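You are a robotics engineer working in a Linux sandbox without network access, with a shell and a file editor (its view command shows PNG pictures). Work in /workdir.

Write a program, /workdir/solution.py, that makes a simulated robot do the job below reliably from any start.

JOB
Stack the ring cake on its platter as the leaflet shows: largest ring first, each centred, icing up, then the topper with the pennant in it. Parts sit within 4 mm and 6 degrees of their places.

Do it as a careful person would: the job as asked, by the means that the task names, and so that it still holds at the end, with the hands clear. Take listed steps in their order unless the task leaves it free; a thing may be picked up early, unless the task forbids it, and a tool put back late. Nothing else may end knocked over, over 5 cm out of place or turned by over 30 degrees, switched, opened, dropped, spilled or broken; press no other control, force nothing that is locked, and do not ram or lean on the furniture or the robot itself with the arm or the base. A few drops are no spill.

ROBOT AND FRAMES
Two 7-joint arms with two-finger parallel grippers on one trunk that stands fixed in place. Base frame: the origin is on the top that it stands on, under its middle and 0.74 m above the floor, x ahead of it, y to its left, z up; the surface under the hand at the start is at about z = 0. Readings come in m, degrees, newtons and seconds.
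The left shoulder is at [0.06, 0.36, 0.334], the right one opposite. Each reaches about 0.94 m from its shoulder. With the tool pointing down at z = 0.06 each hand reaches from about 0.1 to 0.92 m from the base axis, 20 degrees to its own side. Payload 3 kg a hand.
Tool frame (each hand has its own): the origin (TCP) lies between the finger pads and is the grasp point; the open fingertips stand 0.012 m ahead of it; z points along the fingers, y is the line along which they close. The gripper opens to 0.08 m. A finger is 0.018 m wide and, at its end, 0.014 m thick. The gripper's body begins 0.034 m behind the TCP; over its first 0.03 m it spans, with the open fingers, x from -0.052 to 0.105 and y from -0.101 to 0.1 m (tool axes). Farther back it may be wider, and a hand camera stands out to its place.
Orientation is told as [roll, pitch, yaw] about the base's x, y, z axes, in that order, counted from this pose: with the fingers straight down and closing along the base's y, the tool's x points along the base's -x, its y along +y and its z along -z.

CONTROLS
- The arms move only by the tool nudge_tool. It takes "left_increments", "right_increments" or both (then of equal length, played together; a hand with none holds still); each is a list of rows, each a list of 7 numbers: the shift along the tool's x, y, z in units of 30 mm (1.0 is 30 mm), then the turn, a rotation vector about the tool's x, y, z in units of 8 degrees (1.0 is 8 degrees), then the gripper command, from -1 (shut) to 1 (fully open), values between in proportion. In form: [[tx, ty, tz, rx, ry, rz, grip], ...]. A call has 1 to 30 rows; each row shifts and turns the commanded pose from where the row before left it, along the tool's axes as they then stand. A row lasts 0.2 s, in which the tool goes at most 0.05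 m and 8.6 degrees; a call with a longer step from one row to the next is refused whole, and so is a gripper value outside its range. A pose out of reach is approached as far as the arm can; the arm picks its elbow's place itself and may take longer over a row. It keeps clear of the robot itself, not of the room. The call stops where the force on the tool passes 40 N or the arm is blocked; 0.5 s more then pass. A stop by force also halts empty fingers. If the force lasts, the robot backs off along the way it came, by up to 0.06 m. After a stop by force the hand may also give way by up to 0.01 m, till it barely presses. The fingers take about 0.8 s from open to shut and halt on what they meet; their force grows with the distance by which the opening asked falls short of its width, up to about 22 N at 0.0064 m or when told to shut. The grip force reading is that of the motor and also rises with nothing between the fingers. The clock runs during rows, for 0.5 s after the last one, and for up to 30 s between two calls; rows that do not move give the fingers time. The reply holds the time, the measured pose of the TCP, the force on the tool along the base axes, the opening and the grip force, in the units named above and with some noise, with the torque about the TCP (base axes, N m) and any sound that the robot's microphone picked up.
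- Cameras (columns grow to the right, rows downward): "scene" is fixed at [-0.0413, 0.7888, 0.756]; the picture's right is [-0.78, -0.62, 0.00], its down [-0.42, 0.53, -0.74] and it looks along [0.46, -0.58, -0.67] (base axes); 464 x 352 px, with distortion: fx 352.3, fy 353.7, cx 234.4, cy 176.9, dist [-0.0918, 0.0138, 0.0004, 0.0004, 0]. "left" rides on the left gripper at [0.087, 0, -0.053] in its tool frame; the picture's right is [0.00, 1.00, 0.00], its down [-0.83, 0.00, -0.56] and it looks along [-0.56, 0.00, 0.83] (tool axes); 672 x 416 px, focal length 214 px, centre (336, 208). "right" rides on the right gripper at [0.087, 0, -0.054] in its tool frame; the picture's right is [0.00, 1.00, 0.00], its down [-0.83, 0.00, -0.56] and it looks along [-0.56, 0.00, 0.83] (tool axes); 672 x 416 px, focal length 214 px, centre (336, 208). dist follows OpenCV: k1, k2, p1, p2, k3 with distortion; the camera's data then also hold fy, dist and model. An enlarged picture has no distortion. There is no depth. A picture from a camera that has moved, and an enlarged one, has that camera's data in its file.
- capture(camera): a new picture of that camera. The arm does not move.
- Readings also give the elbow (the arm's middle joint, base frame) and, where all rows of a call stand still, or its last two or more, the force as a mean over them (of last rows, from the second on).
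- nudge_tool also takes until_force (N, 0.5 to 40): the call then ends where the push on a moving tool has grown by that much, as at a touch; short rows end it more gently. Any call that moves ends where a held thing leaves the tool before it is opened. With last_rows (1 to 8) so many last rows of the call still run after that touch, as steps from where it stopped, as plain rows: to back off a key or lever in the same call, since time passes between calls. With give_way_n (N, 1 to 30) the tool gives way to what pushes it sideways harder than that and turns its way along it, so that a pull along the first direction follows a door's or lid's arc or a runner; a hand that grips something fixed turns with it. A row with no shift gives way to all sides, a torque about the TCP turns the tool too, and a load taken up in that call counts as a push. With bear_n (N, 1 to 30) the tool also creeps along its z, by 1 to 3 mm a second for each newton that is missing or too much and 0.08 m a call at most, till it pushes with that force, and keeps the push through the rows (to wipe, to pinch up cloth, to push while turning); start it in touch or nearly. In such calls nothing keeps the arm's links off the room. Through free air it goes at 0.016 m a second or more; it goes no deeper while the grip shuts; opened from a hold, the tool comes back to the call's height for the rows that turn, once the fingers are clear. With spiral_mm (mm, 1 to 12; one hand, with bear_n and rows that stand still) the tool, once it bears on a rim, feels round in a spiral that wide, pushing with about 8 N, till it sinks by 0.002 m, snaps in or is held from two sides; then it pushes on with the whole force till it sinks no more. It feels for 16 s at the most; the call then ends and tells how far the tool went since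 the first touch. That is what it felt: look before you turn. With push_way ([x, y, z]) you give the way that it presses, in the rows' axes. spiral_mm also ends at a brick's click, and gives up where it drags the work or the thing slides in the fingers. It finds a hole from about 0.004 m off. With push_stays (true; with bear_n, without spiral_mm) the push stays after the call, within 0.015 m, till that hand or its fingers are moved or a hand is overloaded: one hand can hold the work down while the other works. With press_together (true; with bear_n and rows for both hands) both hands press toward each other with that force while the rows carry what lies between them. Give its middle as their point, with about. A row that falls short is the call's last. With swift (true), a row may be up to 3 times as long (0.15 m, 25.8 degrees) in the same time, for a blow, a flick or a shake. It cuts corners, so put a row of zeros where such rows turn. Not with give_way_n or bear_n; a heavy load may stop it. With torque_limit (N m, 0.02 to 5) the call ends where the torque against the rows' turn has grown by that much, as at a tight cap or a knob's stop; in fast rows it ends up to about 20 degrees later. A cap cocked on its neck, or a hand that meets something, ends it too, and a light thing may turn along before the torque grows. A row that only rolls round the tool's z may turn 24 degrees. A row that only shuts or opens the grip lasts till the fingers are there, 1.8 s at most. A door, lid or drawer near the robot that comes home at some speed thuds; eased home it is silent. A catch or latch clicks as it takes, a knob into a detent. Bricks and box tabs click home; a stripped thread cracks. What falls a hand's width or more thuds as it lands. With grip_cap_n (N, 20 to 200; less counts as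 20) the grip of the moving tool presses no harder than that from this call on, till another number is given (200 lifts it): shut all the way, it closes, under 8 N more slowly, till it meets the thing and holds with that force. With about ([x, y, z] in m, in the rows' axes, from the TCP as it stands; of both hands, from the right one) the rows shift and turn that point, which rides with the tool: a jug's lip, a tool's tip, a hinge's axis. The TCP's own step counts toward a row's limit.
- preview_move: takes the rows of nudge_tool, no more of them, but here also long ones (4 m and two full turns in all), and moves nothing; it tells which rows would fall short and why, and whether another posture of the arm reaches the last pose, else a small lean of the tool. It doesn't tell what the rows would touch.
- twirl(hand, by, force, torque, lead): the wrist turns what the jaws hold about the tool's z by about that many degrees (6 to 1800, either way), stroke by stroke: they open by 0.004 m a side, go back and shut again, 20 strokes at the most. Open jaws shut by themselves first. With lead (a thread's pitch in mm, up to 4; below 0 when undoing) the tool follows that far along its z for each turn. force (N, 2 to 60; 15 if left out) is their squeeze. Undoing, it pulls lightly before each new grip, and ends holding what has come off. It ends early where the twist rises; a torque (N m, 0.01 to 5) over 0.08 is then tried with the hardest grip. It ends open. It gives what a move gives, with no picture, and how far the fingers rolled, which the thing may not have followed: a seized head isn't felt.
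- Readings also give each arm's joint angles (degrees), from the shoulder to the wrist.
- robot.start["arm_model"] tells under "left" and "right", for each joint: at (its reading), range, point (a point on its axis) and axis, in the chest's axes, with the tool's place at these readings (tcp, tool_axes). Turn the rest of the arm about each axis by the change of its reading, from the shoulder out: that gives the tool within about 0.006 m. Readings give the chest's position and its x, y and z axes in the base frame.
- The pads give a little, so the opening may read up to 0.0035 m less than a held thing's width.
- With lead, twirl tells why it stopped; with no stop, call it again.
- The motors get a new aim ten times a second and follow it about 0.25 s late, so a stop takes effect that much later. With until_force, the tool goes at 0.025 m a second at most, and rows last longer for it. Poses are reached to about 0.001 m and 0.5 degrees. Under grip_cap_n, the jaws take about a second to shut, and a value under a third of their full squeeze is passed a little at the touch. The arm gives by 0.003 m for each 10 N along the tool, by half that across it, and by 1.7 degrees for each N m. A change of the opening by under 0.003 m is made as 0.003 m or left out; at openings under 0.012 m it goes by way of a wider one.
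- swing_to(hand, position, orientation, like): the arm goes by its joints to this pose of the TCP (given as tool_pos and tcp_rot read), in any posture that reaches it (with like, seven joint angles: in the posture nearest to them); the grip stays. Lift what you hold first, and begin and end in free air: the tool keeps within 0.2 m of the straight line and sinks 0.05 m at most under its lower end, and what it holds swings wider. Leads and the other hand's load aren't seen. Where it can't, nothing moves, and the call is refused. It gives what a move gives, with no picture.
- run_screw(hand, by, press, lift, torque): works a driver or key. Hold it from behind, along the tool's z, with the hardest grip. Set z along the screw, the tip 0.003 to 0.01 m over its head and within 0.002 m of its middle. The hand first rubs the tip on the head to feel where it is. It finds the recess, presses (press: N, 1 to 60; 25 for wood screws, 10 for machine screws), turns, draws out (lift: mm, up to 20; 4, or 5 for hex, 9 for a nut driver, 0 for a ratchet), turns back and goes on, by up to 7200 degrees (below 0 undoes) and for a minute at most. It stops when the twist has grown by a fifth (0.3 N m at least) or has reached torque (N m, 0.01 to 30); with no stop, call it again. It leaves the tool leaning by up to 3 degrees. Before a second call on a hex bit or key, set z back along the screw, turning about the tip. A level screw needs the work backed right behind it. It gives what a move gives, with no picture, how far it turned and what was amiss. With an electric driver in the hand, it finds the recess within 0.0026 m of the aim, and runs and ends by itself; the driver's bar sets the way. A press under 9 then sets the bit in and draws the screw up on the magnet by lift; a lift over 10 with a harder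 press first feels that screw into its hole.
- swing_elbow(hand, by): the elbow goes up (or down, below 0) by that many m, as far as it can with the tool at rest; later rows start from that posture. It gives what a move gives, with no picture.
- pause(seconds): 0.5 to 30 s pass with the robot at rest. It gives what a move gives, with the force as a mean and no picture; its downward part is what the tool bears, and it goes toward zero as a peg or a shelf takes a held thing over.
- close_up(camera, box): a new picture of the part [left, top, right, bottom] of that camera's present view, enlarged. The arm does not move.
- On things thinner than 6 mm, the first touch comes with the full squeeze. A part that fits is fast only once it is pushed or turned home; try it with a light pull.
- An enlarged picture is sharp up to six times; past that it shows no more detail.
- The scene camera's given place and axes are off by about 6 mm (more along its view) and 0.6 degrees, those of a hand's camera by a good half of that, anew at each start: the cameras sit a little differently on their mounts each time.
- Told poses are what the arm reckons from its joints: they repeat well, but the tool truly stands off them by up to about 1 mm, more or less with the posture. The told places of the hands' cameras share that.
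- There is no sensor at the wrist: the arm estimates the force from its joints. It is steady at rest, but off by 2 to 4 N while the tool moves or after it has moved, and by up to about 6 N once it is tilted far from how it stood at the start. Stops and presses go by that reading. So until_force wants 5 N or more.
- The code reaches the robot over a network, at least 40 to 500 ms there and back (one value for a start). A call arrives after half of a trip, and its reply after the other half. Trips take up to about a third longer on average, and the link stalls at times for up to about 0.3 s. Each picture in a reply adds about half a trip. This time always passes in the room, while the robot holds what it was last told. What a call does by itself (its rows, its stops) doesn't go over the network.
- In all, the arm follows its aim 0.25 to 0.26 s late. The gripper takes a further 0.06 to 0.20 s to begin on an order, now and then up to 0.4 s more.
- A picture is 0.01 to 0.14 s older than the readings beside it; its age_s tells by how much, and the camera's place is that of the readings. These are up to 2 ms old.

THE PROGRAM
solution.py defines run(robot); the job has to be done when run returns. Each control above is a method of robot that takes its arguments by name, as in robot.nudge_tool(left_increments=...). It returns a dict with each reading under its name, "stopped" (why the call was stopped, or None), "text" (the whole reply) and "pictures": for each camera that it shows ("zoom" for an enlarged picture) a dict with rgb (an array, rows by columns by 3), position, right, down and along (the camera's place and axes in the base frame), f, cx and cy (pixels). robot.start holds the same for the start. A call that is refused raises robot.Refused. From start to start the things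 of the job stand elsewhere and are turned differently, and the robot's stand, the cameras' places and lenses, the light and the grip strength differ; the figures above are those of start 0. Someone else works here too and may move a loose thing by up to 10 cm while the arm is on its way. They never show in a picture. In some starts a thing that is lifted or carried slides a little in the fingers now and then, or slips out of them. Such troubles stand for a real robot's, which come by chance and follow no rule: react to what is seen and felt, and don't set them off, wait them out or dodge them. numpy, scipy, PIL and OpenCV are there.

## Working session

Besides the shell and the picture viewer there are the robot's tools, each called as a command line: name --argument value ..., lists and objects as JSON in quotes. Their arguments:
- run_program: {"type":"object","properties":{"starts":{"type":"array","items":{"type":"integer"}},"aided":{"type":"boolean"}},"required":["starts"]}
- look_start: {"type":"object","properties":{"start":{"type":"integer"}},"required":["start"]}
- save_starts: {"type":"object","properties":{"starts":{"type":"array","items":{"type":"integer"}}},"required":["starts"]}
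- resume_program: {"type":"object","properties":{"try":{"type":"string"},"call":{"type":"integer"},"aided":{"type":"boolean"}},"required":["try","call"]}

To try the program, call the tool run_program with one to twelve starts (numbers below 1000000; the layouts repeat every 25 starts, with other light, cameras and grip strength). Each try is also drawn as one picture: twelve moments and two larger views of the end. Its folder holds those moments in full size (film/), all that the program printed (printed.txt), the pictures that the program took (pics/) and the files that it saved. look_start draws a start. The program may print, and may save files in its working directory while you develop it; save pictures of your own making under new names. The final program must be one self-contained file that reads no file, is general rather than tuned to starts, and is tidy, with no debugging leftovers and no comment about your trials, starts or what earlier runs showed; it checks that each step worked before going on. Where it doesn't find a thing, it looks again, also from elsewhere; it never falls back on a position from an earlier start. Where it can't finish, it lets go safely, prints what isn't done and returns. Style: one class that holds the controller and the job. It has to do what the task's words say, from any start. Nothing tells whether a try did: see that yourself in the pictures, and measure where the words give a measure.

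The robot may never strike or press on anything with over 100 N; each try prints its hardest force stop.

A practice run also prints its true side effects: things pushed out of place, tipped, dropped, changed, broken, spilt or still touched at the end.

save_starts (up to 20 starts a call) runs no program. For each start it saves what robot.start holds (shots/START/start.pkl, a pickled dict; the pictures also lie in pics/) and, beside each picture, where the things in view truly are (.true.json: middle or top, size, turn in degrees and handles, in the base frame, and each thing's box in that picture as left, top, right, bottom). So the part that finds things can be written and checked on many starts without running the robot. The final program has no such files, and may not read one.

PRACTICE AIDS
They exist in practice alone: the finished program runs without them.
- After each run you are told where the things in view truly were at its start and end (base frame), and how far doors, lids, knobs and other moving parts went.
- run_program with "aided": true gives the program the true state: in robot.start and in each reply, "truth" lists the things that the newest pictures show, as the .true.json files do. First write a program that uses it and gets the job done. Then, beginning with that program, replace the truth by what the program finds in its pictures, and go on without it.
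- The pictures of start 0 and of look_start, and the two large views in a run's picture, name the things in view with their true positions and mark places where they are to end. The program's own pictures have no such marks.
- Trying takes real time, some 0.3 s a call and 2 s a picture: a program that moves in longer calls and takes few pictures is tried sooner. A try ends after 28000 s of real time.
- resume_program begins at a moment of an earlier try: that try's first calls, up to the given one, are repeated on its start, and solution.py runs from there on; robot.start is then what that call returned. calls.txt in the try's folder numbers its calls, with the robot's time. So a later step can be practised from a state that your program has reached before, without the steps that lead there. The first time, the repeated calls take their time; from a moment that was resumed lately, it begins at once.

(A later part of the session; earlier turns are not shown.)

```bash
cd /workdir; ls; wc -l job.py; sed -n 1,400p job.py
```

```text
__pycache__
aid1.py
an11.py
an12.py
calls.py
col.py
crop.py
d0.pkl
dev.py
dev0.py
dev_v1.py
e.py
e1.py
ed.py
edit1.py
exp.py
exp2.py
exp3.py
exp4.py
exp5.py
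fake.py
ik.py
job.py
job_old.py
job_v1.py
job_v2.py
job_v3.py
job_v4.py
lay.py
m0.npy
m0.png
m1.png
meas.py
meas2.py
mon.py
mont.py
off.py
pics
pv.py
rel.py
rep.sh
runs
shots
slips.py
slots
solution.py
solution_fallback.py
start0
stub.py
stub_resume.py
t1.py
t10.py
t11.py
t12.py
t13.py
t14.py
t15.py
t16.py
t17.py
t18.py
t19.py
t2.py
t20.py
t21.py
t22.py
t23.py
t24.py
t25.py
t26.py
t27.py
t28.py
t29.py
t3.py
t30.py
t31.py
t32.py
t33.py
t34.py
t4.py
t5.py
t6.py
t7.py
t8.py
t9.py
vis.py
vw.py
1148 job.py
"""Stacks a ring cake on its platter and crowns it with the topper and the pennant."""
from itertools import product
from types import SimpleNamespace

import cv2
import numpy as np
from scipy.spatial.transform import Rotation

UP = np.array([0.0, 0.0, 1.0])
FINGERS_DOWN = np.diag([-1.0, 1.0, -1.0])
HANDS = ("right", "left")
SIDE = {"right": -1, "left": 1}
OTHER = {"right": "left", "left": "right"}
CAMERA = np.array([0.087, 0.0, -0.053])
SWING_HEIGHT = 0.32
OVER_CAKE = 0.06

BOARD_HEIGHT = 0.005
RINGS = tuple(range(150, 40, -10))
PARTS = (*RINGS, "topper", "pennant")
WIDEST_ACROSS = 70
WIDEST_STAGGERED = 80
RING_HEIGHT = 0.013
RING_WALL = 0.0168
PLATTER_HEIGHT = 0.020
TOPPER_HEIGHT = 0.031
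PEG_LENGTH = 0.010
SOCKET_DEPTH = 0.026
TIP_AHEAD = 0.012
FINGER_HALF = 0.009
FINGER_THICK = 0.01345
TOPPER_RADIUS = 0.0119
FLANGE_RADIUS = 0.016
STICK_RADIUS = 0.003
KNOB = np.array([0.0, 0.0, 0.082])
FLAG_TIP = np.array([0.0, -0.041, 0.0645])

# Colour contrasts, as weights on the logarithms of red, green and blue.
WARM = np.array([1.0, 0.0, -1.0])
RED = np.array([1.0, -1.0, 0.0])
BLUE = np.array([0.0, 1.0, -1.0])
LIGHT = np.full(3, 1 / 3)
ANY = np.zeros(3)
BOARD_COLOUR = np.array([0.0, 0.20, 0.26])


def frame(position, rotation=None):
    pose = np.eye(4)
    pose[:3, 3] = position
    if rotation is not None:
        pose[:3, :3] = rotation
    return pose


def turn(vector):
    return Rotation.from_rotvec(vector).as_matrix()


def facing(yaw, pitch=0.0):
    return Rotation.from_euler("yz", [pitch, yaw], degrees=True).as_matrix() @ FINGERS_DOWN


def raised(pose, height):
    return frame(height * UP) @ pose


def upright(pose):
    """Tells whether a thing stands, rather than lies."""
    return pose[2, 2] > 0.8


def sideways(pose):
    """Tells whether a hand's fingers point to the side, rather than down."""
    return pose[2, 2] > -0.7


def between(before, after):
    """The shift and the rotation vector that lead from one pose to another, in the axes of the first."""
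    change = np.linalg.inv(before) @ after
    return change[:3, 3], Rotation.from_matrix(change[:3, :3]).as_rotvec()


def waypoints(path, step):
    """Fills a path with poses that are one row's shift and turn apart at the most."""
    poses = path[:1]
    for before, after in zip(path, path[1:]):
        shift, spin = between(before, after)
        count = int(np.ceil(max(np.linalg.norm(shift) / step, np.degrees(np.linalg.norm(spin)) / 8.3) - 1e-6))
        poses += [before @ frame(part * shift, turn(part * spin)) for part in np.linspace(0, 1, count + 1)[1:]]
    return poses


def place_points(pose, points):
    return points @ pose[:3, :3].T + pose[:3, 3]


def circle(radius, height, count):
    angle = np.linspace(0, 2 * np.pi, count, endpoint=False)
    return np.c_[radius * np.cos(angle), radius * np.sin(angle), np.full(count, height)]


def unit(vectors):
    return vectors / np.maximum(np.linalg.norm(vectors, axis=-1, keepdims=True), 1e-12)


def longest_run(flags):
    """The first and last index of the longest stretch of true values."""
    changes = np.flatnonzero(np.diff(np.r_[0, flags, 0, 1, 0].astype(int))).reshape(-1, 2)
    return changes[np.diff(changes).argmax()] - [0, 1]


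def rim_edge(eye, radius, height, count, side=0):
    """A level circle seen from `eye`: its points and outward normals; with `side`, its near (1) or far (-1) part."""
    points = circle(radius, height, count)
    facing_eye = np.sum(unit(points - height * UP) * unit(eye - points), axis=1)
    points = points[{0: facing_eye < 2, 1: facing_eye > 0.25, -1: facing_eye < -0.02}[side]]
    return points, unit(np.cross(points - eye, np.cross(UP, points)))


def side_edges(eye, radius, heights):
    """The two sides of an upright cylinder seen from `eye`."""
    toward, distance = unit(eye * [1, 1, 0]), np.hypot(*eye[:2])
    if distance < 3 * radius:
        return np.zeros((0, 3)), np.zeros((0, 3))
    aside = np.cross(UP, toward) * np.sqrt(1 - (radius / distance) ** 2)
    normals = np.repeat(toward * radius / distance + [aside, -aside], len(heights), axis=0)
    return radius * normals + np.outer(np.tile(heights, 2), UP), normals


def foot_edge(eye, radius):
    """The rounded lower end of an upright stick seen from `eye`."""
    ray = unit(radius * UP - eye)
    across = unit(np.cross(ray, UP))
    normals = circle(1, 0, 32)[:, :2] @ [across, np.cross(ray, across)]
    normals = normals[normals[:, 2] < -0.05]
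    return radius * (UP + normals), normals


def flag_edges(eye):
    """The two free sides of the pennant's flag seen from `eye`."""
    roots = np.repeat([[0, -0.003, 0.052], [0, -0.003, 0.0775]], 30, axis=0)
    points = roots + np.tile(np.linspace(0.1, 0.85, 30), 2)[:, None] * (FLAG_TIP - roots)
    normals = unit(np.cross(points - eye, FLAG_TIP - roots))
    return points, normals * np.sign(normals[:, 2:] * (roots - FLAG_TIP)[:, 2:])


def ring_edges(eye, size):
    """The inner and outer outline of a ring, whose wall is a rectangle with rounded corners in section."""
    middle = size / 2000 - RING_WALL / 2
    outward = np.tile(circle(1, 0, max(48, size * 2 // 3)), (2, 1))
    sight = np.c_[outward @ eye - middle, np.full(len(outward), eye[2] - RING_HEIGHT / 2)]
    sides, spread = np.repeat([1, -1], len(outward) // 2), np.pi / 2
    for _ in range(3):
        angle = np.arctan2(sight[:, 1], sight[:, 0]) + sides * spread
        normal = np.c_[np.cos(angle), np.sin(angle)]
        corner = np.where(normal[:, 1:] > 0, 0.0055, 0.004)
        section = np.sign(normal) * ([RING_WALL / 2 - 0.0002, RING_HEIGHT / 2] - corner) + corner * normal
        spread = np.arccos(np.minimum(np.sum(section * normal, axis=1) / np.linalg.norm(sight, axis=1), 1))
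    section += [middle, RING_HEIGHT / 2]
    return section[:, :1] * outward + section[:, 1:] * UP, normal[:, :1] * outward + normal[:, 1:] * UP


def fences(board):
    """Points that mark off the leaflet behind the board and the trug, with what is in it, at the board's right end."""
    (near, right), (far, left) = board
    leaflet = [[far + 0.013 + z / 2, (left + right) / 2 + y, z, 0]
               for y in np.arange(-0.225, 0.23, 0.015) for z in np.arange(0, 0.27, 0.015)]
    trug = [[x, right - out, z, 0] for x in np.arange(near - 0.015, far + 0.03, 0.015)
            for out, z in ((0.01, 0.02), (0.01, 0.035), (0.01, 0.05), (0.01, 0.065), (0.03, 0.07), (0.06, 0.08), (0.09, 0.085))]
    return np.array(leaflet + trug)


class RingCake:
    def __init__(self, robot):
        self.robot = robot
        self.readings = robot.start
        chest = np.array(robot.start["chest position"])
        self.shoulder = {h: chest + robot.start["arm_model"][h]["point"][0] for h in HANDS}
        self.aim = {h: self.tool(h) for h in HANDS}
        self.opening = {h: 0.08 for h in HANDS}
        self.held = {h: None for h in HANDS}
        self.working = set(HANDS)
        self.hand = HANDS[0]
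        self.things = {}
        self.fixtures = np.zeros((0, 4))
        self.board = None
        self.area = None
        self.stack = []
        self.home = {}
        self.upset = False
        self.mount = {h: np.eye(4) for h in HANDS}
        self.cast = {h: np.zeros(3, np.float32) for h in HANDS}
        self.camera = {h: self.view(h, robot.start["pictures"][h]) for h in HANDS}

    # ------------------------------------------------------------------ controller

    def tool(self, hand):
        rotation = Rotation.from_euler("xyz", self.readings[hand + "_tcp_rot"], degrees=True)
        return frame(self.readings[hand + "_tool_pos"], rotation.as_matrix() @ FINGERS_DOWN)

    def nudge(self, hand, rows, **options):
        self.readings = self.robot.nudge_tool(**{hand + "_increments": rows}, **options)
        return self.readings["stopped"]

    def move(self, hand, path, step=0.04, settle=1, **options):
        """Moves a hand through a list of poses. Fails if it meets something, falls short or loses its load."""
        for _ in range(12):
            poses = waypoints([self.aim[hand], *path], step)
            poses += poses[-1:] * settle
            rows = [np.r_[shift / 0.03, np.degrees(spin) / 8, self.opening[hand] / 0.04 - 1].tolist()
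                    for shift, spin in map(between, poses, poses[1:31])]
            stopped = self.nudge(hand, rows, **options) if rows else None
            self.aim[hand], path = poses[len(rows)], poses[len(rows) + 1:]
            if stopped or np.linalg.norm((self.tool(hand) - self.aim[hand])[:3, 3]) > 0.004:
                self.aim[hand] = self.tool(hand)
                if "left the tool" not in str(stopped) or not self.feels_hold(hand):
                    return False
                nearest = np.linalg.norm((poses - self.aim[hand]) * [0.3, 0.3, 0.3, 1], axis=(1, 2)).argmin()
                path = poses[nearest + 1:] or poses[-1:]
            elif not path:
                return True
        return False

    def set_opening(self, hand, width):
        self.opening[hand] = width
        if self.nudge(hand, [[0.0] * 6 + [float(width / 0.04 - 1)]] * 2):
            self.aim[hand] = self.tool(hand)
        return self.readings[hand + "_gripper_width"], self.readings[hand + "_gripper_force"]

    def feels_hold(self, hand):
        """Tells whether something keeps the fingers from closing or from spreading."""
        for _ in range(3):
            width, force = self.readings[hand + "_gripper_width"], self.readings[hand + "_gripper_force"]
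            if (force > 0.35 and width > 0.004) or self.opening[hand] - width > 0.0006:
                return True
            self.readings = self.robot.pause(seconds=0.5)
        return False

    def posture(self, hand, pose):
        """How far the wrist is from the shoulder, across the tool and in all, and the angle of the last joint."""
        axis = pose[:3, 2]
        flange = pose[:3, 3] - 0.207 * axis - self.shoulder[hand]
        outward = pose[:3, :3].T @ flange
        across = np.hypot(*outward[:2]) - 0.088
        roll = (SIDE[hand] * np.degrees(np.arctan2(-outward[1], -outward[0])) + 225) % 360 - 225
        return across, np.hypot(across, outward[2]), roll

    def ease(self, hand, pose):
        """Rates how well an arm reaches a pose: 1 with room to spare, below 0 not at all."""
        if sideways(pose):
            outward = (pose[:3, 3] - self.shoulder[hand]) * [1, 1, 0]
            aligned = unit(pose[:3, 2] * [1, 1, 0]) @ unit(turn(-0.9 * SIDE[hand] * UP) @ outward)
            return min((aligned - 0.95) / 0.05, (np.linalg.norm(outward) - 0.5) / 0.05, -2 * pose[2, 0])
        across, span, roll = self.posture(hand, pose)
        apart = np.hypot(*(pose[:3, 3] - 0.207 * pose[:3, 2] - self.shoulder[OTHER[hand]])[:2])
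        near = min(across - 0.195, span - 0.222, apart - 0.235) / 0.03
        return min(near, (0.709 - span) / 0.06, (roll + 180) / 70, (95 - roll) / 50, 1.0)

    # ------------------------------------------------------------------ room

    def shape(self, name):
        if name in RINGS:
            parts = [(circle(name / 2000 - RING_WALL / 2, RING_HEIGHT / 2, name // 3), RING_WALL / 2)]
        elif name == "platter":
            parts = [(circle(radius, -0.01, count), 0.01) for radius, count in ((0.08, 60), (0.05, 20), (0.02, 8))]
        elif name == "topper":
            parts = [(circle(0.011, 0.003, 10), 0.005), (np.outer([0.001, 0.012, 0.022], UP), 0.012)]
        else:
            flag = [[0, -out, z] for z in (0.058, 0.065, 0.072) for out in np.arange(0.006, 0.04, 0.006)]
            parts = [(np.outer(np.arange(0.004, 0.082, 0.004), UP), 0.0045), (np.array(flag), 0.004)]
        return np.vstack([np.c_[points, np.full(len(points), radius)] for points, radius in parts])

    def obstacles(self, *ignored):
        balls = [self.fixtures]
        for name, pose in self.things.items():
            if name not in ignored:
                shape = self.shape(name)
                balls.append(np.c_[place_points(pose, shape[:, :3]), shape[:, 3]])
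        return np.vstack(balls)

    def hand_boxes(self, opening, load=None):
        spans = [(-0.02, 0.02, -0.102, 0.102, -0.11, -0.034), (-0.055, 0.03, -0.018, 0.018, -0.11, -0.05),
                 (0.02, 0.118, -0.016, 0.016, -0.1, -0.048), (-0.05, 0.05, -0.05, 0.093, -0.3, -0.11)]
        for side in (1, -1):
            for half, thick, back, front in ((0.009, 0.014, -0.008, TIP_AHEAD), (0.0105, 0.021, -0.02, -0.008),
                                             (0.0105, 0.026, -0.034, -0.02)):
                spans.append((-half, half, *sorted((side * opening / 2, side * (opening / 2 + thick))), back, front))
        spans = np.array(spans)
        centres, halves = (spans[:, ::2] + spans[:, 1::2]) / 2, (spans[:, 1::2] - spans[:, ::2]) / 2
        if load:
            shape = self.shape(load[0])[::2]
            centres = np.vstack([centres, place_points(load[1], shape[:, :3])])
            halves = np.vstack([halves, 0.8 * np.repeat(shape[:, 3:], 3, axis=1)])
        return centres, halves

    def clearance(self, pose, boxes, balls):
        local = (balls[:, :3] - pose[:3, 3]) @ pose[:3, :3]
        near = (np.abs(local[:, :2]).max(1) < 0.18) & (local[:, 2] < 0.14)
        outside = np.abs(local[near, None] - boxes[0]) - boxes[1]
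        gaps = np.linalg.norm(np.maximum(outside, 0), axis=2) + np.minimum(outside.max(2), 0) - balls[near, 3:]
        return gaps.min(initial=0.05)

    def travel(self, hand, goal):
        """Brings a hand to a pose, once the other one is out of the way."""
        if OTHER[hand] in self.working and not self.park(OTHER[hand]):
            return False
        self.working.add(hand)
        self.hand = hand
        return self.swing(hand, goal)

    def swing(self, hand, goal):
        """Brings a hand to a pose by its joints, high above everything."""
        start, above = (raised(pose, max(0, SWING_HEIGHT + 0.1 * sideways(pose) - pose[2, 3]))
                        for pose in (self.aim[hand], goal))
        self.move(hand, [start], step=0.048, settle=0)
        if self.aim[hand][2, 3] < start[2, 3] - 0.04:
            return False
        flange = above[:3, 3] - 0.207 * above[:3, 2] - self.shoulder[hand]
        wrist = (100, 60, -140) if sideways(goal) else (0, 60, self.posture(hand, above)[2])
        like = np.r_[-SIDE[hand] * np.degrees(np.arctan2(flange[1], flange[0])), 0, 0, 120, wrist]
        angles = Rotation.from_matrix(above[:3, :3] @ FINGERS_DOWN).as_euler("xyz", degrees=True)
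        try:
            self.readings = self.robot.swing_to(hand=hand, position=above[:3, 3].tolist(),
                                                orientation=angles.tolist(), like=like.tolist())
        except self.robot.Refused:
            return not sideways(goal) and self.cross(hand, goal)
        self.aim[hand] = self.tool(hand) if self.readings["stopped"] else above
        return not self.readings["stopped"] and self.move(hand, [goal], step=0.048)

    def cross(self, hand, goal):
        start, load, base = self.aim[hand], self.held[hand], self.shoulder[hand]
        ends = np.array([start[:3, 3], goal[:3, 3]]) - base
        swing = np.radians(SIDE[hand] * (self.posture(hand, goal)[2] - self.posture(hand, start)[2]))
        swing += np.diff(np.arctan2(ends[:, 1], ends[:, 0]))[0]
        lean = Rotation.from_matrix((turn(swing * UP) @ start[:3, :3]).T @ goal[:3, :3]).as_rotvec()
        step = 0.028 if load else 0.04
        count = int(max(np.linalg.norm((ends[1] - ends[0])[:2]) / step,
                        np.degrees(np.hypot(swing, np.linalg.norm(lean))) / 7.5)) + 1
        nearest = min(0.34, *np.hypot(ends[:, 0], ends[:, 1]))
        boxes = self.hand_boxes(self.opening[hand], load)
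        balls = self.obstacles(load and load[0])
        margin, floor = (0.016, 0.028) if load else (0.025, 0.05)
        path = []
        for part in np.linspace(0, 1, count + 1):
            point = ends[0] + part * (ends[1] - ends[0])
            point[:2] *= max(1, nearest / np.hypot(*point[:2]))
            pose = frame(base + point, turn(part * swing * UP) @ start[:3, :3] @ turn(part * lean))
            if load:
                pose[2, 3] = min(start[2, 3], goal[2, 3])
            lowest = (place_points(pose, boxes[0])[:, 2] - boxes[1] @ np.abs(pose[2, :3])).min()
            pose[2, 3] += max(0, BOARD_HEIGHT + floor - lowest)
            while self.clearance(pose, boxes, balls) < margin and pose[2, 3] < 0.4:
                pose[2, 3] += 0.005
            path.append(pose)
        heights = np.array([pose[2, 3] for pose in path])
        heights = np.max([heights, np.r_[heights[1:], 0], np.r_[0, heights[:-1]]], axis=0)
        heights = np.minimum(np.maximum.accumulate(heights), np.maximum.accumulate(heights[::-1])[::-1])
        for pose, height in zip(path, heights):
            pose[2, 3] = height
        return self.move(hand, path + [goal], step=0.04 if load else 0.048)

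    def park(self, hand):
        """Puts a hand out of the way, beside its shoulder."""
        parked = self.swing(hand, frame(self.shoulder[hand] + [0.13, 0.35 * SIDE[hand], 0.02], facing(30 * SIDE[hand])))
        if parked:
            self.working.discard(hand)
        return parked

    def look_down(self, hand, spot, height):
        """Brings a camera, that of `hand` if it can, over a spot, facing down, and takes a picture."""
        balls = self.obstacles()
        for hand in (hand, OTHER[hand]):
            boxes, roll = self.hand_boxes(self.opening[hand]), self.posture(hand, self.aim[hand])[2]
            poses = [frame(np.r_[spot[:2], height] - facing(yaw, 20) @ CAMERA, facing(yaw, 20)) for yaw in range(0, 360, 15)]
            poses = [pose for pose in poses if self.ease(hand, pose) > 0 and self.clearance(pose, boxes, balls) > 0.025]
            poses.sort(key=lambda pose: abs(self.posture(hand, pose)[2] - roll) / 180 - self.ease(hand, pose))
            if poses and not self.held[hand] and self.travel(hand, poses[0]):
                return self.look(hand)
        return None

    # ------------------------------------------------------------------ vision

    def view(self, hand, picture):
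        axes = Rotation.from_matrix(np.c_[picture["right"], picture["down"], picture["along"]]).as_matrix()
        return SimpleNamespace(hand=hand, tool=self.tool(hand), opening=self.readings[hand + "_gripper_width"],
                               eye=frame(picture["position"], axes) @ self.mount[hand],
                               f=picture["f"], centre=np.array([picture["cx"], picture["cy"]]) - 0.5,
                               colour=np.log(np.asarray(picture["rgb"], np.float32) + 8))

    def look(self, hand, point=None, zoom=1.0):
        """Takes a picture with a hand's camera, enlarged round a point if one is given."""
        if point is None:
            return self.view(hand, self.robot.capture(camera=hand)["pictures"][hand])
        camera = self.camera[hand]
        size = np.array(camera.colour.shape[1::-1])
        pixel = self.project(camera, place_points(camera.tool @ np.linalg.inv(self.tool(hand)), point))
        half = size / zoom / 2
        pixel = np.clip(np.nan_to_num(pixel), half, size - half)
        box = [*(pixel - half).tolist(), *(pixel + half).tolist()]
        return self.view(hand, self.robot.close_up(camera=hand, box=box)["pictures"]["zoom"])
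```

```bash
cd /workdir; sed -n 400,800p job.py
```

```text
        return self.view(hand, self.robot.close_up(camera=hand, box=box)["pictures"]["zoom"])

    def project(self, view, points):
        local = (points - view.eye[:3, 3]) @ view.eye[:3, :3]
        return view.centre + view.f * local[..., :2] / np.where(local[..., 2:] > 0.02, local[..., 2:], np.nan)

    def sample(self, view, points):
        """The colours seen at a table of points, freed of the camera's colour cast; NaN outside the picture."""
        if not points.size:
            return points
        pixels = np.nan_to_num(self.project(view, points), nan=-9).clip(-9, 9000).astype(np.float32)
        return cv2.remap(view.colour, pixels, None, cv2.INTER_LINEAR, borderValue=(np.nan,) * 3) - self.cast[view.hand]

    def outline(self, name, pose, eye):
        """A thing's edges seen from `eye`, in its own frame: points, normals, and the contrast that falls across."""
        eye = place_points(np.linalg.inv(pose), eye)
        if name in self.stack and name in RINGS:
            points, normals = ring_edges(eye, name)
            inner = np.hypot(points[:, 0], points[:, 1]) < name / 2000 - RING_WALL / 2
            parts = [(points[inner], normals[inner], WARM if name > 130 else LIGHT)]
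        elif name in RINGS:
            parts = [(*ring_edges(eye, name), WARM)]
        elif name == "platter":
            parts = [(*rim_edge(eye, 0.0795, 0, 120), LIGHT), (*rim_edge(eye, 0.083, 0, 120), -LIGHT)]
        elif name == "topper":
            side = -1 if eye[2] > TOPPER_HEIGHT else 1
            parts = [(*rim_edge(eye, TOPPER_RADIUS, TOPPER_HEIGHT, 48, side), -side * RED),
                     (*rim_edge(eye, TOPPER_RADIUS, 0.0231, 48, 1), RED),
                     (*rim_edge(eye, TOPPER_RADIUS, 0.0159, 48, 1), -RED),
                     (*rim_edge(eye, TOPPER_RADIUS, 0.0071, 48, 1), RED),
                     (*side_edges(eye, TOPPER_RADIUS, np.r_[0.009:0.0151:0.001, 0.024:0.0301:0.001]), RED)]
            if unit(eye - TOPPER_HEIGHT * UP)[2] > 0.2:
                parts.append((*rim_edge(eye, 0.00345, TOPPER_HEIGHT, 32), -LIGHT))
            if unit(eye)[2] < -0.8:
                parts = [(*rim_edge(eye, FLANGE_RADIUS, 0, 48), -LIGHT)]
        else:
            grips = [np.linalg.inv(load[1])[2, 3] for load in self.held.values() if load and load[0] == name]
            bare = grips or not upright(pose)
            top = 0.014 if grips and unit(eye[:2])[1] < -0.9 else min([0.071, *grips]) - 0.019
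            parts = [(*side_edges(eye, STICK_RADIUS, np.arange(0.003 if bare else 0.029, top, 0.001)), ANY),
                     (*side_edges(eye, 0.0045, KNOB[2] + np.linspace(-0.001, 0.001, 5)), WARM)]
            if bare:
                parts.append((*foot_edge(eye, STICK_RADIUS), ANY))
            if bare and not grips:
                parts.append((*flag_edges(eye), -BLUE))
        return [np.vstack([np.broadcast_to(part[column], part[0].shape) for part in parts]) for column in range(3)]

    def hidden(self, view, points, balls):
        """Tells which points lie behind one of the balls or behind a finger of the hand that looks."""
        rays = points - view.eye[:3, 3]
        length = np.linalg.norm(rays, axis=1, keepdims=True)
        centres = balls[:, :3] - view.eye[:3, 3]
        along = rays / length @ centres.T
        behind = (np.sum(centres ** 2, axis=1) - along ** 2 < balls[:, 3] ** 2) & (along < length - balls[:, 3])
        centres, halves = (part[4:] for part in self.hand_boxes(view.opening))
        centres = centres - place_points(np.linalg.inv(view.tool), view.eye[:3, 3])
        rays = (rays @ view.tool[:3, :3])[:, None] + 1e-9
        middle, half = centres / rays, np.abs(halves / rays)
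        return behind.any(1) | ((middle - half).max(2) < np.minimum((middle + half).min(2), 1)).any(1)

    def edges(self, view, name, pose, reach, balls):
        """Searches across a thing's expected outline.

        Returns the outline's visible points, their normals, the offsets of the edges found (NaN where
        there is none) and the size of a pixel there.
        """
        points, normals, contrast = self.outline(name, pose, view.eye[:3, 3])
        points, normals = place_points(pose, points), normals @ pose[:3, :3].T
        pixel = 1e-4 / np.linalg.norm(self.project(view, points + 1e-4 * normals) - self.project(view, points), axis=1)
        step = np.maximum(np.nan_to_num(pixel) / 2, reach / 16)
        ticks = np.arange(-21, 22)
        colours = self.sample(view, points[:, None] + (step[:, None] * ticks)[..., None] * normals[:, None])
        visible = np.isfinite(colours[:, 16:27]).all((1, 2)) & ~self.hidden(view, points, balls)
        points, normals, contrast, pixel, step, colours = (
            array[visible] for array in (points, normals, contrast, pixel, step, colours))
        inside = (colours[:, :-10] + colours[:, 2:-8]) / 2
        change = np.nan_to_num(inside - (colours[:, 8:-2] + colours[:, 10:]) / 2)
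        signed = contrast.any(1, keepdims=True)
        strength = np.where(signed, np.einsum("pkc,pc->pk", change, contrast), np.linalg.norm(change, axis=2))
        if name in RINGS or name == "pennant":
            golden = (inside @ WARM > (0.3 if name in RINGS else 0.15)) & (inside @ RED < 0.6)
            strength *= golden | (contrast @ BLUE < 0)[:, None]
        distance = np.abs(ticks[5:-5]) * step[:, None] / np.maximum(reach, 2 * pixel)[:, None]
        best = np.argmax(strength * (1 - 0.3 * distance ** 2) * (distance <= 1), axis=1)
        rows = np.arange(len(best))
        window = np.exp(np.nan_to_num(colours[rows[:, None], best[:, None] + np.arange(11)]))
        fall = -np.diff(np.einsum("pkc,pc->pk", window, np.where(signed, contrast, change[rows, best])), axis=1)
        fall = np.maximum(fall - 0.4 * fall.max(1, keepdims=True), 0) + 1e-9
        offsets = (ticks[best] + fall @ np.arange(0.5, 10) / fall.sum(1)) * step
        return points, normals, np.where(strength[rows, best] > 0.25, offsets, np.nan), pixel

    def fit(self, views, guesses, reach=0.01, camera_error=(0.0005, 0.002)):
        """Refines the poses of things, and of the cameras on their mounts, by the edges in the views.

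        `guesses` gives each thing's pose and its spread (level, height, tilt). Returns the poses, the
        share of each outline that was found, and the corrections of the two cameras.
        """
        spread = [[level, level, height, tilt, tilt, tilt] for _, (level, height, tilt) in guesses.values()]
        spread = np.r_[np.ravel(spread), np.tile(np.repeat(camera_error, 3), 2)]
        state, poses, share = np.zeros(len(spread)), {}, {}
        for reach in (reach, reach, reach / 2, 0.003, 0.002, 0.001, None):
            steps = [frame(part[:3], turn(part[3:])) for part in state.reshape(-1, 6)]
            for (name, (pose, _)), change in zip(guesses.items(), state.reshape(-1, 6)):
                poses[name] = frame(pose[:3, 3] + change[:3], turn(pose[:3, :3] @ change[3:]) @ pose[:3, :3])
            if reach is None:
                return poses, share, dict(zip(HANDS, steps[-2:]))
            slopes, misses, tolerances = [], [], []
            for index, name in enumerate(guesses):
                balls, found = self.screens(name, poses), []
                for view in views:
                    camera = len(guesses) + HANDS.index(view.hand)
                    eye = view.eye @ steps[camera]
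                    points, normals, offsets, pixel = self.edges(SimpleNamespace(**{**vars(view), "eye": eye}),
                                                                 name, poses[name], reach, balls)
                    found.append(np.abs(offsets) < np.maximum(pixel, 0.0008))
                    slope = np.zeros((len(points), len(steps), 2, 3))
                    slope[:, index] = np.stack([normals, np.cross(points - poses[name][:3, 3], normals) @ poses[name][:3, :3]], axis=1)
                    slope[:, camera] = -np.stack([normals, np.cross(points - eye[:3, 3], normals)], axis=1) @ eye[:3, :3]
                    noise, seen = np.hypot(pixel, 0.0004), np.isfinite(offsets)
                    slopes.append((slope.reshape(-1, len(spread)) * spread / noise[:, None])[seen])
                    misses.append((offsets / noise)[seen])
                    tolerances.append((np.maximum(reach / 4, pixel / 2) / noise)[seen])
                found = np.concatenate(found)
                share[name] = found.sum() / max(len(found), 30)
            slopes, misses, tolerances = np.vstack(slopes), np.concatenate(misses), np.concatenate(tolerances)
            change = np.zeros(len(spread))
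            for _ in range(5):
                weighted = slopes.T / (1 + ((misses - slopes @ change) / tolerances) ** 2)
                change = np.linalg.solve(weighted @ slopes + np.eye(len(spread)),
                                         weighted @ misses - state / np.maximum(spread, 1e-12))
            state += change * spread

    def screens(self, name, poses):
        """The balls that may hide a part of the thing."""
        shapes = [np.zeros((0, 4))]
        on_top = name in self.stack or any(load and load[0] == name for load in self.held.values())
        for other, pose in {**self.things, **poses}.items():
            if other not in (name, "platter") and not (on_top and other in self.stack):
                shape = self.shape(other)
                shapes.append(np.c_[place_points(pose, shape[:, :3]), shape[:, 3]])
        return np.vstack(shapes)

    def probes(self, name, stance):
        """Pairs of points in a thing's frame, and the contrast that is expected from the first to the second."""
        if name in RINGS:
            middle = name / 2000 - RING_WALL / 2
            return [(circle(middle + side * 0.006, 0.008, 16), circle(middle + side * 0.0145, 0.008, 16), WARM / 0.8)
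                    for side in (1, -1)]
        if name == "platter":
            return [(circle(radius, 0, 32), circle(0.0812, 0, 32), LIGHT / 0.3) for radius in (0.076, 0.086)]
        if name == "topper" and upright(stance):
            return [(circle(0.006, 0.026, 12), circle(0.026, 0.026, 12), RED / 0.6)]
        if name == "topper" and stance[2, 2] < -0.8:
            flange = circle(0.012, 0, 12)
            return [(flange, 1.9 * flange, LIGHT / 0.8), (0.25 * flange - PEG_LENGTH * UP, flange, WARM / 0.3),
                    (flange, 1.9 * flange, WARM / 0.25)]
        if name == "topper":
            arc = circle(TOPPER_RADIUS, 0, 8)[3:6]
            low, white, high, flange = (arc + height * UP for height in (0.0115, 0.0195, 0.027, 0.003))
            return [(low, white, RED / 0.6), (high, white, RED / 0.6), (low, flange * [1.3, 1.3, 1], RED / 0.6),
                    (high[::2], high[::2] * [0, 2.4, 1], RED / 0.6), (flange * [1.3, 1.3, 1], low, LIGHT / 0.5)]
        flag = np.array([[0, -0.01, 0.059], [0, -0.01, 0.069], [0, -0.018, 0.064], [0, -0.028, 0.064]])
        pairs = [(np.outer([0.03, 0.037, 0.044, 0.05], UP), flag, WARM / 1.2), (np.tile(KNOB, (4, 1)), flag, WARM / 2)]
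        if upright(stance):
            return pairs + [(np.tile(KNOB, (6, 1)), circle(0.01, KNOB[2], 6), WARM / 0.6)]
        stick = np.outer([0.005, 0.018, 0.032, 0.046, 0.082], UP)
        aside = unit(np.cross(stance[2, :3], UP)) * 0.009
        around = np.array([[0, -0.024, 0.048], [0, -0.033, 0.054], [0, -0.033, 0.075], [0, -0.022, 0.081]])
        pairs += [(np.repeat(around, 3, axis=0), np.tile(flag[:3], (4, 1)), BLUE / 0.3)]
        return pairs + [(stick, stick + side * aside, WARM / 0.6) for side in (1, -1)]

    def ground(self, height):
        """A level grid of points, 2 mm apart, over the space ahead of the robot."""
        x, y = np.meshgrid(np.arange(0.08, 0.66, 0.002), np.arange(-0.5, 0.75, 0.002), indexing="ij")
        return np.stack([x, y, np.full_like(x, height)], axis=-1)

    def search(self, name, views, stances):
        """Slides a thing's probes over the board in each stance and returns the best pose with its score."""
        best, best_score, ground, area = None, 0.0, self.ground(0), self.area
        for other in set(RINGS) & set(self.things) - {name}:
            if name in RINGS and abs(other - name) < 35:
                area = area & (np.linalg.norm(ground[..., :2] - self.things[other][:2, 3], axis=2) > 0.015)
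        for view in views:
            plans = {}
            for stance in stances:
                score, count = 0, 0
                for first, second, contrast in self.probes(name, stance):
                    for pair in zip(place_points(stance, first), place_points(stance, second)):
                        values = []
                        for x, y, z in np.rint(np.array(pair) / 0.002).astype(int):
                            key = (z, *contrast)
                            if key not in plans:
                                plan = self.sample(view, self.ground(z * 0.002)) @ contrast.astype(np.float32)
                                plans[key] = np.pad(plan, 50, constant_values=np.nan)
                            values.append(plans[key][50 + x:x - 50, 50 + y:y - 50])
                        score, count = score + np.fmin(np.fmax(values[0] - values[1], 0), 1), count + 1
                score = cv2.GaussianBlur(score / count, (0, 0), 0.8) * area
                cell = np.unravel_index(score.argmax(), score.shape)
                if score[cell] > best_score:
                    best, best_score = frame(ground[cell]) @ stance, score[cell]
        return best, best_score

    # ------------------------------------------------------------------ finding

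    def find_board(self, views):
        """Finds the board as the large cool-coloured patch on the table, and each camera's colour cast on it."""
        ground = self.ground(BOARD_HEIGHT)
        warmth = np.nan_to_num(np.fmin.reduce([self.sample(view, ground) @ WARM for view in views]), nan=1)
        level = np.percentile(warmth, 15)
        rows = longest_run((warmth < level + 0.12).mean(1) > 0.12)
        columns = longest_run((warmth[rows[0]:rows[1] + 1] < level + 0.35).mean(0) > 0.15)
        if level > 0.15 or np.ptp(rows) < 120 or np.ptp(columns) < 350:
            return False
        self.board = ground[rows, columns, :2]
        self.area = np.all(np.abs(ground[..., :2] - self.board.mean(0)) < np.ptp(self.board, axis=0) / 2 + 0.02, axis=2)
        self.fixtures = fences(self.board)
        for view in views:
            colours = self.sample(view, ground)[self.area]
            bare = colours[colours @ WARM < np.nanpercentile(colours @ WARM, 50)]
            self.cast[view.hand] += np.median(bare, axis=0) - BOARD_COLOUR
        return True

    def stances(self, name):
        """The ways in which a thing may rest, each as a list of poses; the usual one comes first."""
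        if name == "pennant":  # standing, lying on the board, lying along the platter's rim
            ways = [(-0.001, 0, [0], 30), (0.003, 89, [0, 180], 6), (0.023, 89, [35, 145], 6)]
        elif name == "topper":  # standing, lying, upside down
            ways = [(0.013, 0, [0], 360), (0.016, 99, [0], 12), (TOPPER_HEIGHT, 180, [0], 360)]
        elif name == "platter":
            ways = [(PLATTER_HEIGHT, 0, [0], 360)]
        else:  # flat, leaning on something
            ways = [(0, 0, [0], 360), (0.01, 20, [0], 45)]
        return [[frame((BOARD_HEIGHT + height) * UP, Rotation.from_euler("zyz", [roll, tilt, heading], True).as_matrix())
                 for roll in rolls for heading in range(0, 360, step)] for height, tilt, rolls, step in ways]

    def spot(self, name, views, ways=None):
        """Searches the views for a thing, and notes the pose that explains its colours and its outline best."""
        best, best_score = None, 0
        for rank, stances in enumerate(ways or self.stances(name)):
            pose, score = self.search(name, views, stances)
            if score > 0.45:
                poses, share, _ = self.fit(views, {name: (pose, (0.005, 0.004, 0.2) if rank else (0.005, 0, 0))}, 0.004)
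                score += share[name] - 0.08 * (rank > 0)
                if share[name] > 0.45 and score > best_score:
                    best, best_score = poses[name], score
        if best is not None:
            self.note(name, best)
        return best is not None

    def note(self, name, pose):
        """Notes where a thing is; what stands on the platter goes with it."""
        if name == "platter" and self.stack:
            shift = frame(pose[:3, 3] - self.things[name][:3, 3])
            self.things.update({part: shift @ self.things[part] for part in self.stack})
        self.things[name] = pose
        self.home.setdefault(name, pose)

    def see(self, view, name, shifts=([0, 0, 0],)):
        """Tells whether a resting thing is about where it was, or at one of the shifts from there, and notes its place."""
        spread, reach = ((0.002, 0, 0.02), 0.003) if name == "pennant" else ((0.01, 0, 0), 0.01)
        if not upright(self.things[name]):
            spread, reach = (0.003, 0.0005, 0.04), 0.005
        fits = []
        for shift in shifts:
            fits.append(self.fit([view], {name: (frame(shift) @ self.things[name], spread)}, reach))
            if fits[-1][1][name] > 0.9:
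                break
        poses, share, _ = max(fits, key=lambda fit: fit[1][name])
        found = share[name] > (0.25 if name == "pennant" else 0.45)
        if found:
            self.note(name, poses[name])
        return found

    def find(self, name):
        """Looks for a thing from above: first where it was last, then all along the board."""
        spots = [self.things[name][:2, 3]] if name in self.things else []
        spots += [self.board.mean(0) + shift for shift in ((0, 0), (0, 0.28), (0, -0.28), (-0.08, 0.14), (-0.08, -0.14))]
        for spot in spots:
            hand = "left" if spot[1] > 0.15 else "right"
            view = self.look_down(hand, spot, 0.36)
            if view and self.spot(name, [view]):
                if self.things[name][2, 2] > 0.99 and name != "pennant":
                    return True
                spot = self.things[name][:2, 3]
                views = [self.look_down(hand, spot + shift, 0.25) for shift in ((0.05, 0.07), (0.05, -0.07))]
                if self.spot(name, [view, *filter(None, views)]):
                    return True
        return False

    def survey(self):
        """Finds the board and the things on it, and calibrates the hands' cameras on the rings."""
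        for x, pitch in ((0.42, 22), (0.38, 10), (0.46, 0)):
            views = [self.look(hand) for hand, y in (("right", -0.1), ("left", 0.34))
                     if self.travel(hand, frame([x, y, 0.28], facing(0, pitch)))]
            if self.find_board(views):
                break
        else:
            return False
        for name in (*RINGS, "platter", "topper", "pennant"):
            pose, score = self.search(name, views, self.stances(name)[0])
            if score > 0.45:
                self.things[name] = pose
        for hand, y, yaw, pitch in (("left", 0.27, -110, 10), ("left", 0.17, 70, 0), ("right", -0.23, 110, 10), ("right", -0.03, -70, 0)):
            pose = frame([*(self.board.mean(0) + [0.04, y]), 0.16], facing(yaw, pitch))
            while self.clearance(pose, self.hand_boxes(self.opening[hand]), self.obstacles()) < 0.03:
                pose = raised(pose, 0.01)
            if self.travel(hand, pose):
                views.append(self.look(hand))
        rings = {name: (self.things[name], (0.01, 0.0002, 0)) for name in RINGS if name in self.things}
        if len(rings) < 3:
            return False
        self.mount = self.fit(views, rings, 0.012, camera_error=(0.004, 0.007))[2]
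        for view in views:
            view.eye = view.eye @ self.mount[view.hand]
        self.find_board(views[:2])
        for name in (*RINGS, "platter", "topper", "pennant"):
            if not self.spot(name, views, self.stances(name)[:1]):
                self.things.pop(name, None)
        holders = [[*self.things[name][:2, 3], *size] for name, size in (("topper", (0.005, 0.024)), ("pennant", (0.01, 0.018)))
                   if name in self.things]
        self.fixtures = np.vstack([self.fixtures, *holders])
        return "platter" in self.things or self.find("platter")

    # ------------------------------------------------------------------ planning

    def seat(self, name):
        """The pose in which a part is to end. Each ring is turned against the one below, so that it beds in calmly."""
        platter = self.things["platter"][:3, 3]
        if name in RINGS:
            level = RINGS.index(name)
            return frame(platter + level * RING_HEIGHT * UP, turn(np.radians(15) * level * UP))
        if name == "topper":
            return frame([*(self.things[RINGS[-1]][:2, 3] + platter[:2]) / 2, platter[2] + len(RINGS) * RING_HEIGHT])
        return frame(place_points(self.things["topper"], (TOPPER_HEIGHT - SOCKET_DEPTH) * UP))

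    def off_centre(self, pose):
        """The distance of a pose from the platter's axis."""
        return np.hypot(*(pose - self.things["platter"])[:2, 3])

    def grip_plan(self, name):
        """Returns the opening to arrive with, the opening that holds, and the fingers' offset from the axis."""
        if name == "topper":
            return 0.042, 0.017, 0.0
        if name == "pennant":
            return 0.024, 0.0, 0.0
        if name <= WIDEST_ACROSS:
            return min(0.08, name / 1000 + 0.018), name / 1000 - 0.005, 0.0
        hole = name / 2000 - RING_WALL
        reach = min(np.sqrt(hole ** 2 - FINGER_HALF ** 2), 0.0507)
        touch = 2 * (reach - FINGER_THICK)
        return touch - 0.013, touch + 0.0024, 1.05 * (np.sqrt(hole ** 2 - reach ** 2) - FINGER_HALF)

    def grasp(self, name, yaw, pitch):
        """The pose of the hand in the frame of the thing that it holds."""
        rotation, lean = facing(yaw, pitch), np.radians(pitch)
        if name in RINGS:
            back = TIP_AHEAD + (FINGER_HALF * np.sin(lean) - 0.0065) / np.cos(lean)
            return frame(0.008 * UP - back * rotation[:, 2] + self.grip_plan(name)[2] * facing(yaw)[:, 0], rotation)
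        if abs(pitch) < 45:
            return frame((0.02 if name == "topper" else 0.071) * UP, rotation)
        height, back = (0.02, 0.006) if name == "topper" else (0.044, 0.01 + FINGER_HALF * np.cos(lean))
        return frame(height * UP - back * rotation[:, 2], rotation)

    def wide_enough(self, name, grip):
        """The opening with which to arrive for a grip; one that lies askew to the part needs more."""
        slant = abs(grip[2, 1])
        if name == "pennant":
            return (0.024 + 0.014 * slant) / np.sqrt(1.001 - slant ** 2)
        return 0.056 if name == "topper" and slant > 0.1 else self.grip_plan(name)[0]

    def grip_choices(self, hand, name, pose, pitch):
        """The ways to hold a thing in a pose with level jaws: a score, the wrist's roll, the yaw and the hand's pose."""
        boxes = self.hand_boxes(self.grip_plan(name)[0])
        below = ("platter", *self.stack) if self.off_centre(pose) < OVER_CAKE and pitch >= 0 else ()
        balls = self.obstacles(name, *below)
        balls = balls[np.linalg.norm(balls[:, :2] - pose[:2, 3], axis=1) < 0.25]
        choices = []
        for yaw in range(0, 360, 10):
            grasp = pose @ self.grasp(name, yaw, pitch)
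            ease = min(self.ease(hand, grasp), self.ease(hand, raised(grasp, 0.05)))
            if ease > 0 and abs(grasp[2, 1]) < 0.1 and (upright(pose) or (grasp[2, 2] < -0.85 and grasp[2, 0] > -0.2)):
                room = min(self.clearance(raised(grasp, z), boxes, balls) for z in (0, 0.03, 0.07))
                if room > 0.001:
                    choices.append((ease + 2 * min(room / 0.012, 1), self.posture(hand, grasp)[2], yaw, grasp))
        return choices

    def plan(self, name):
        """Chooses how to bring a part to its seat: the hand, its grip on the part, and its pose at the end.

        A ring that lies far astray on the cake goes back to the board, so that the one beneath can be checked.
        """
        best, best_score, pose = None, -np.inf, self.things[name]
        astray = name in RINGS and name in self.stack and self.off_centre(pose) > 0.006
        target = self.home[name] if astray else self.seat(name)
        pitches = (-85, -75) if not upright(pose) else (0,) if name == "pennant" else (0, 10, 18, 24, 32, 40)
        for hand, pitch in product(HANDS, pitches):
            picks, drops = (self.grip_choices(hand, name, place, pitch) for place in (pose, target))
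            effort = abs(pose[1, 3] - self.shoulder[hand][1]) + upright(pose) * pitch / 25
            roll = self.posture(hand, self.aim[hand])[2]
            for (pick_score, pick_roll, yaw, _), (drop_score, drop_roll, drop_yaw, release) in product(picks, drops):
                twist = 0 if sideways(release) else abs(drop_roll - pick_roll)
```

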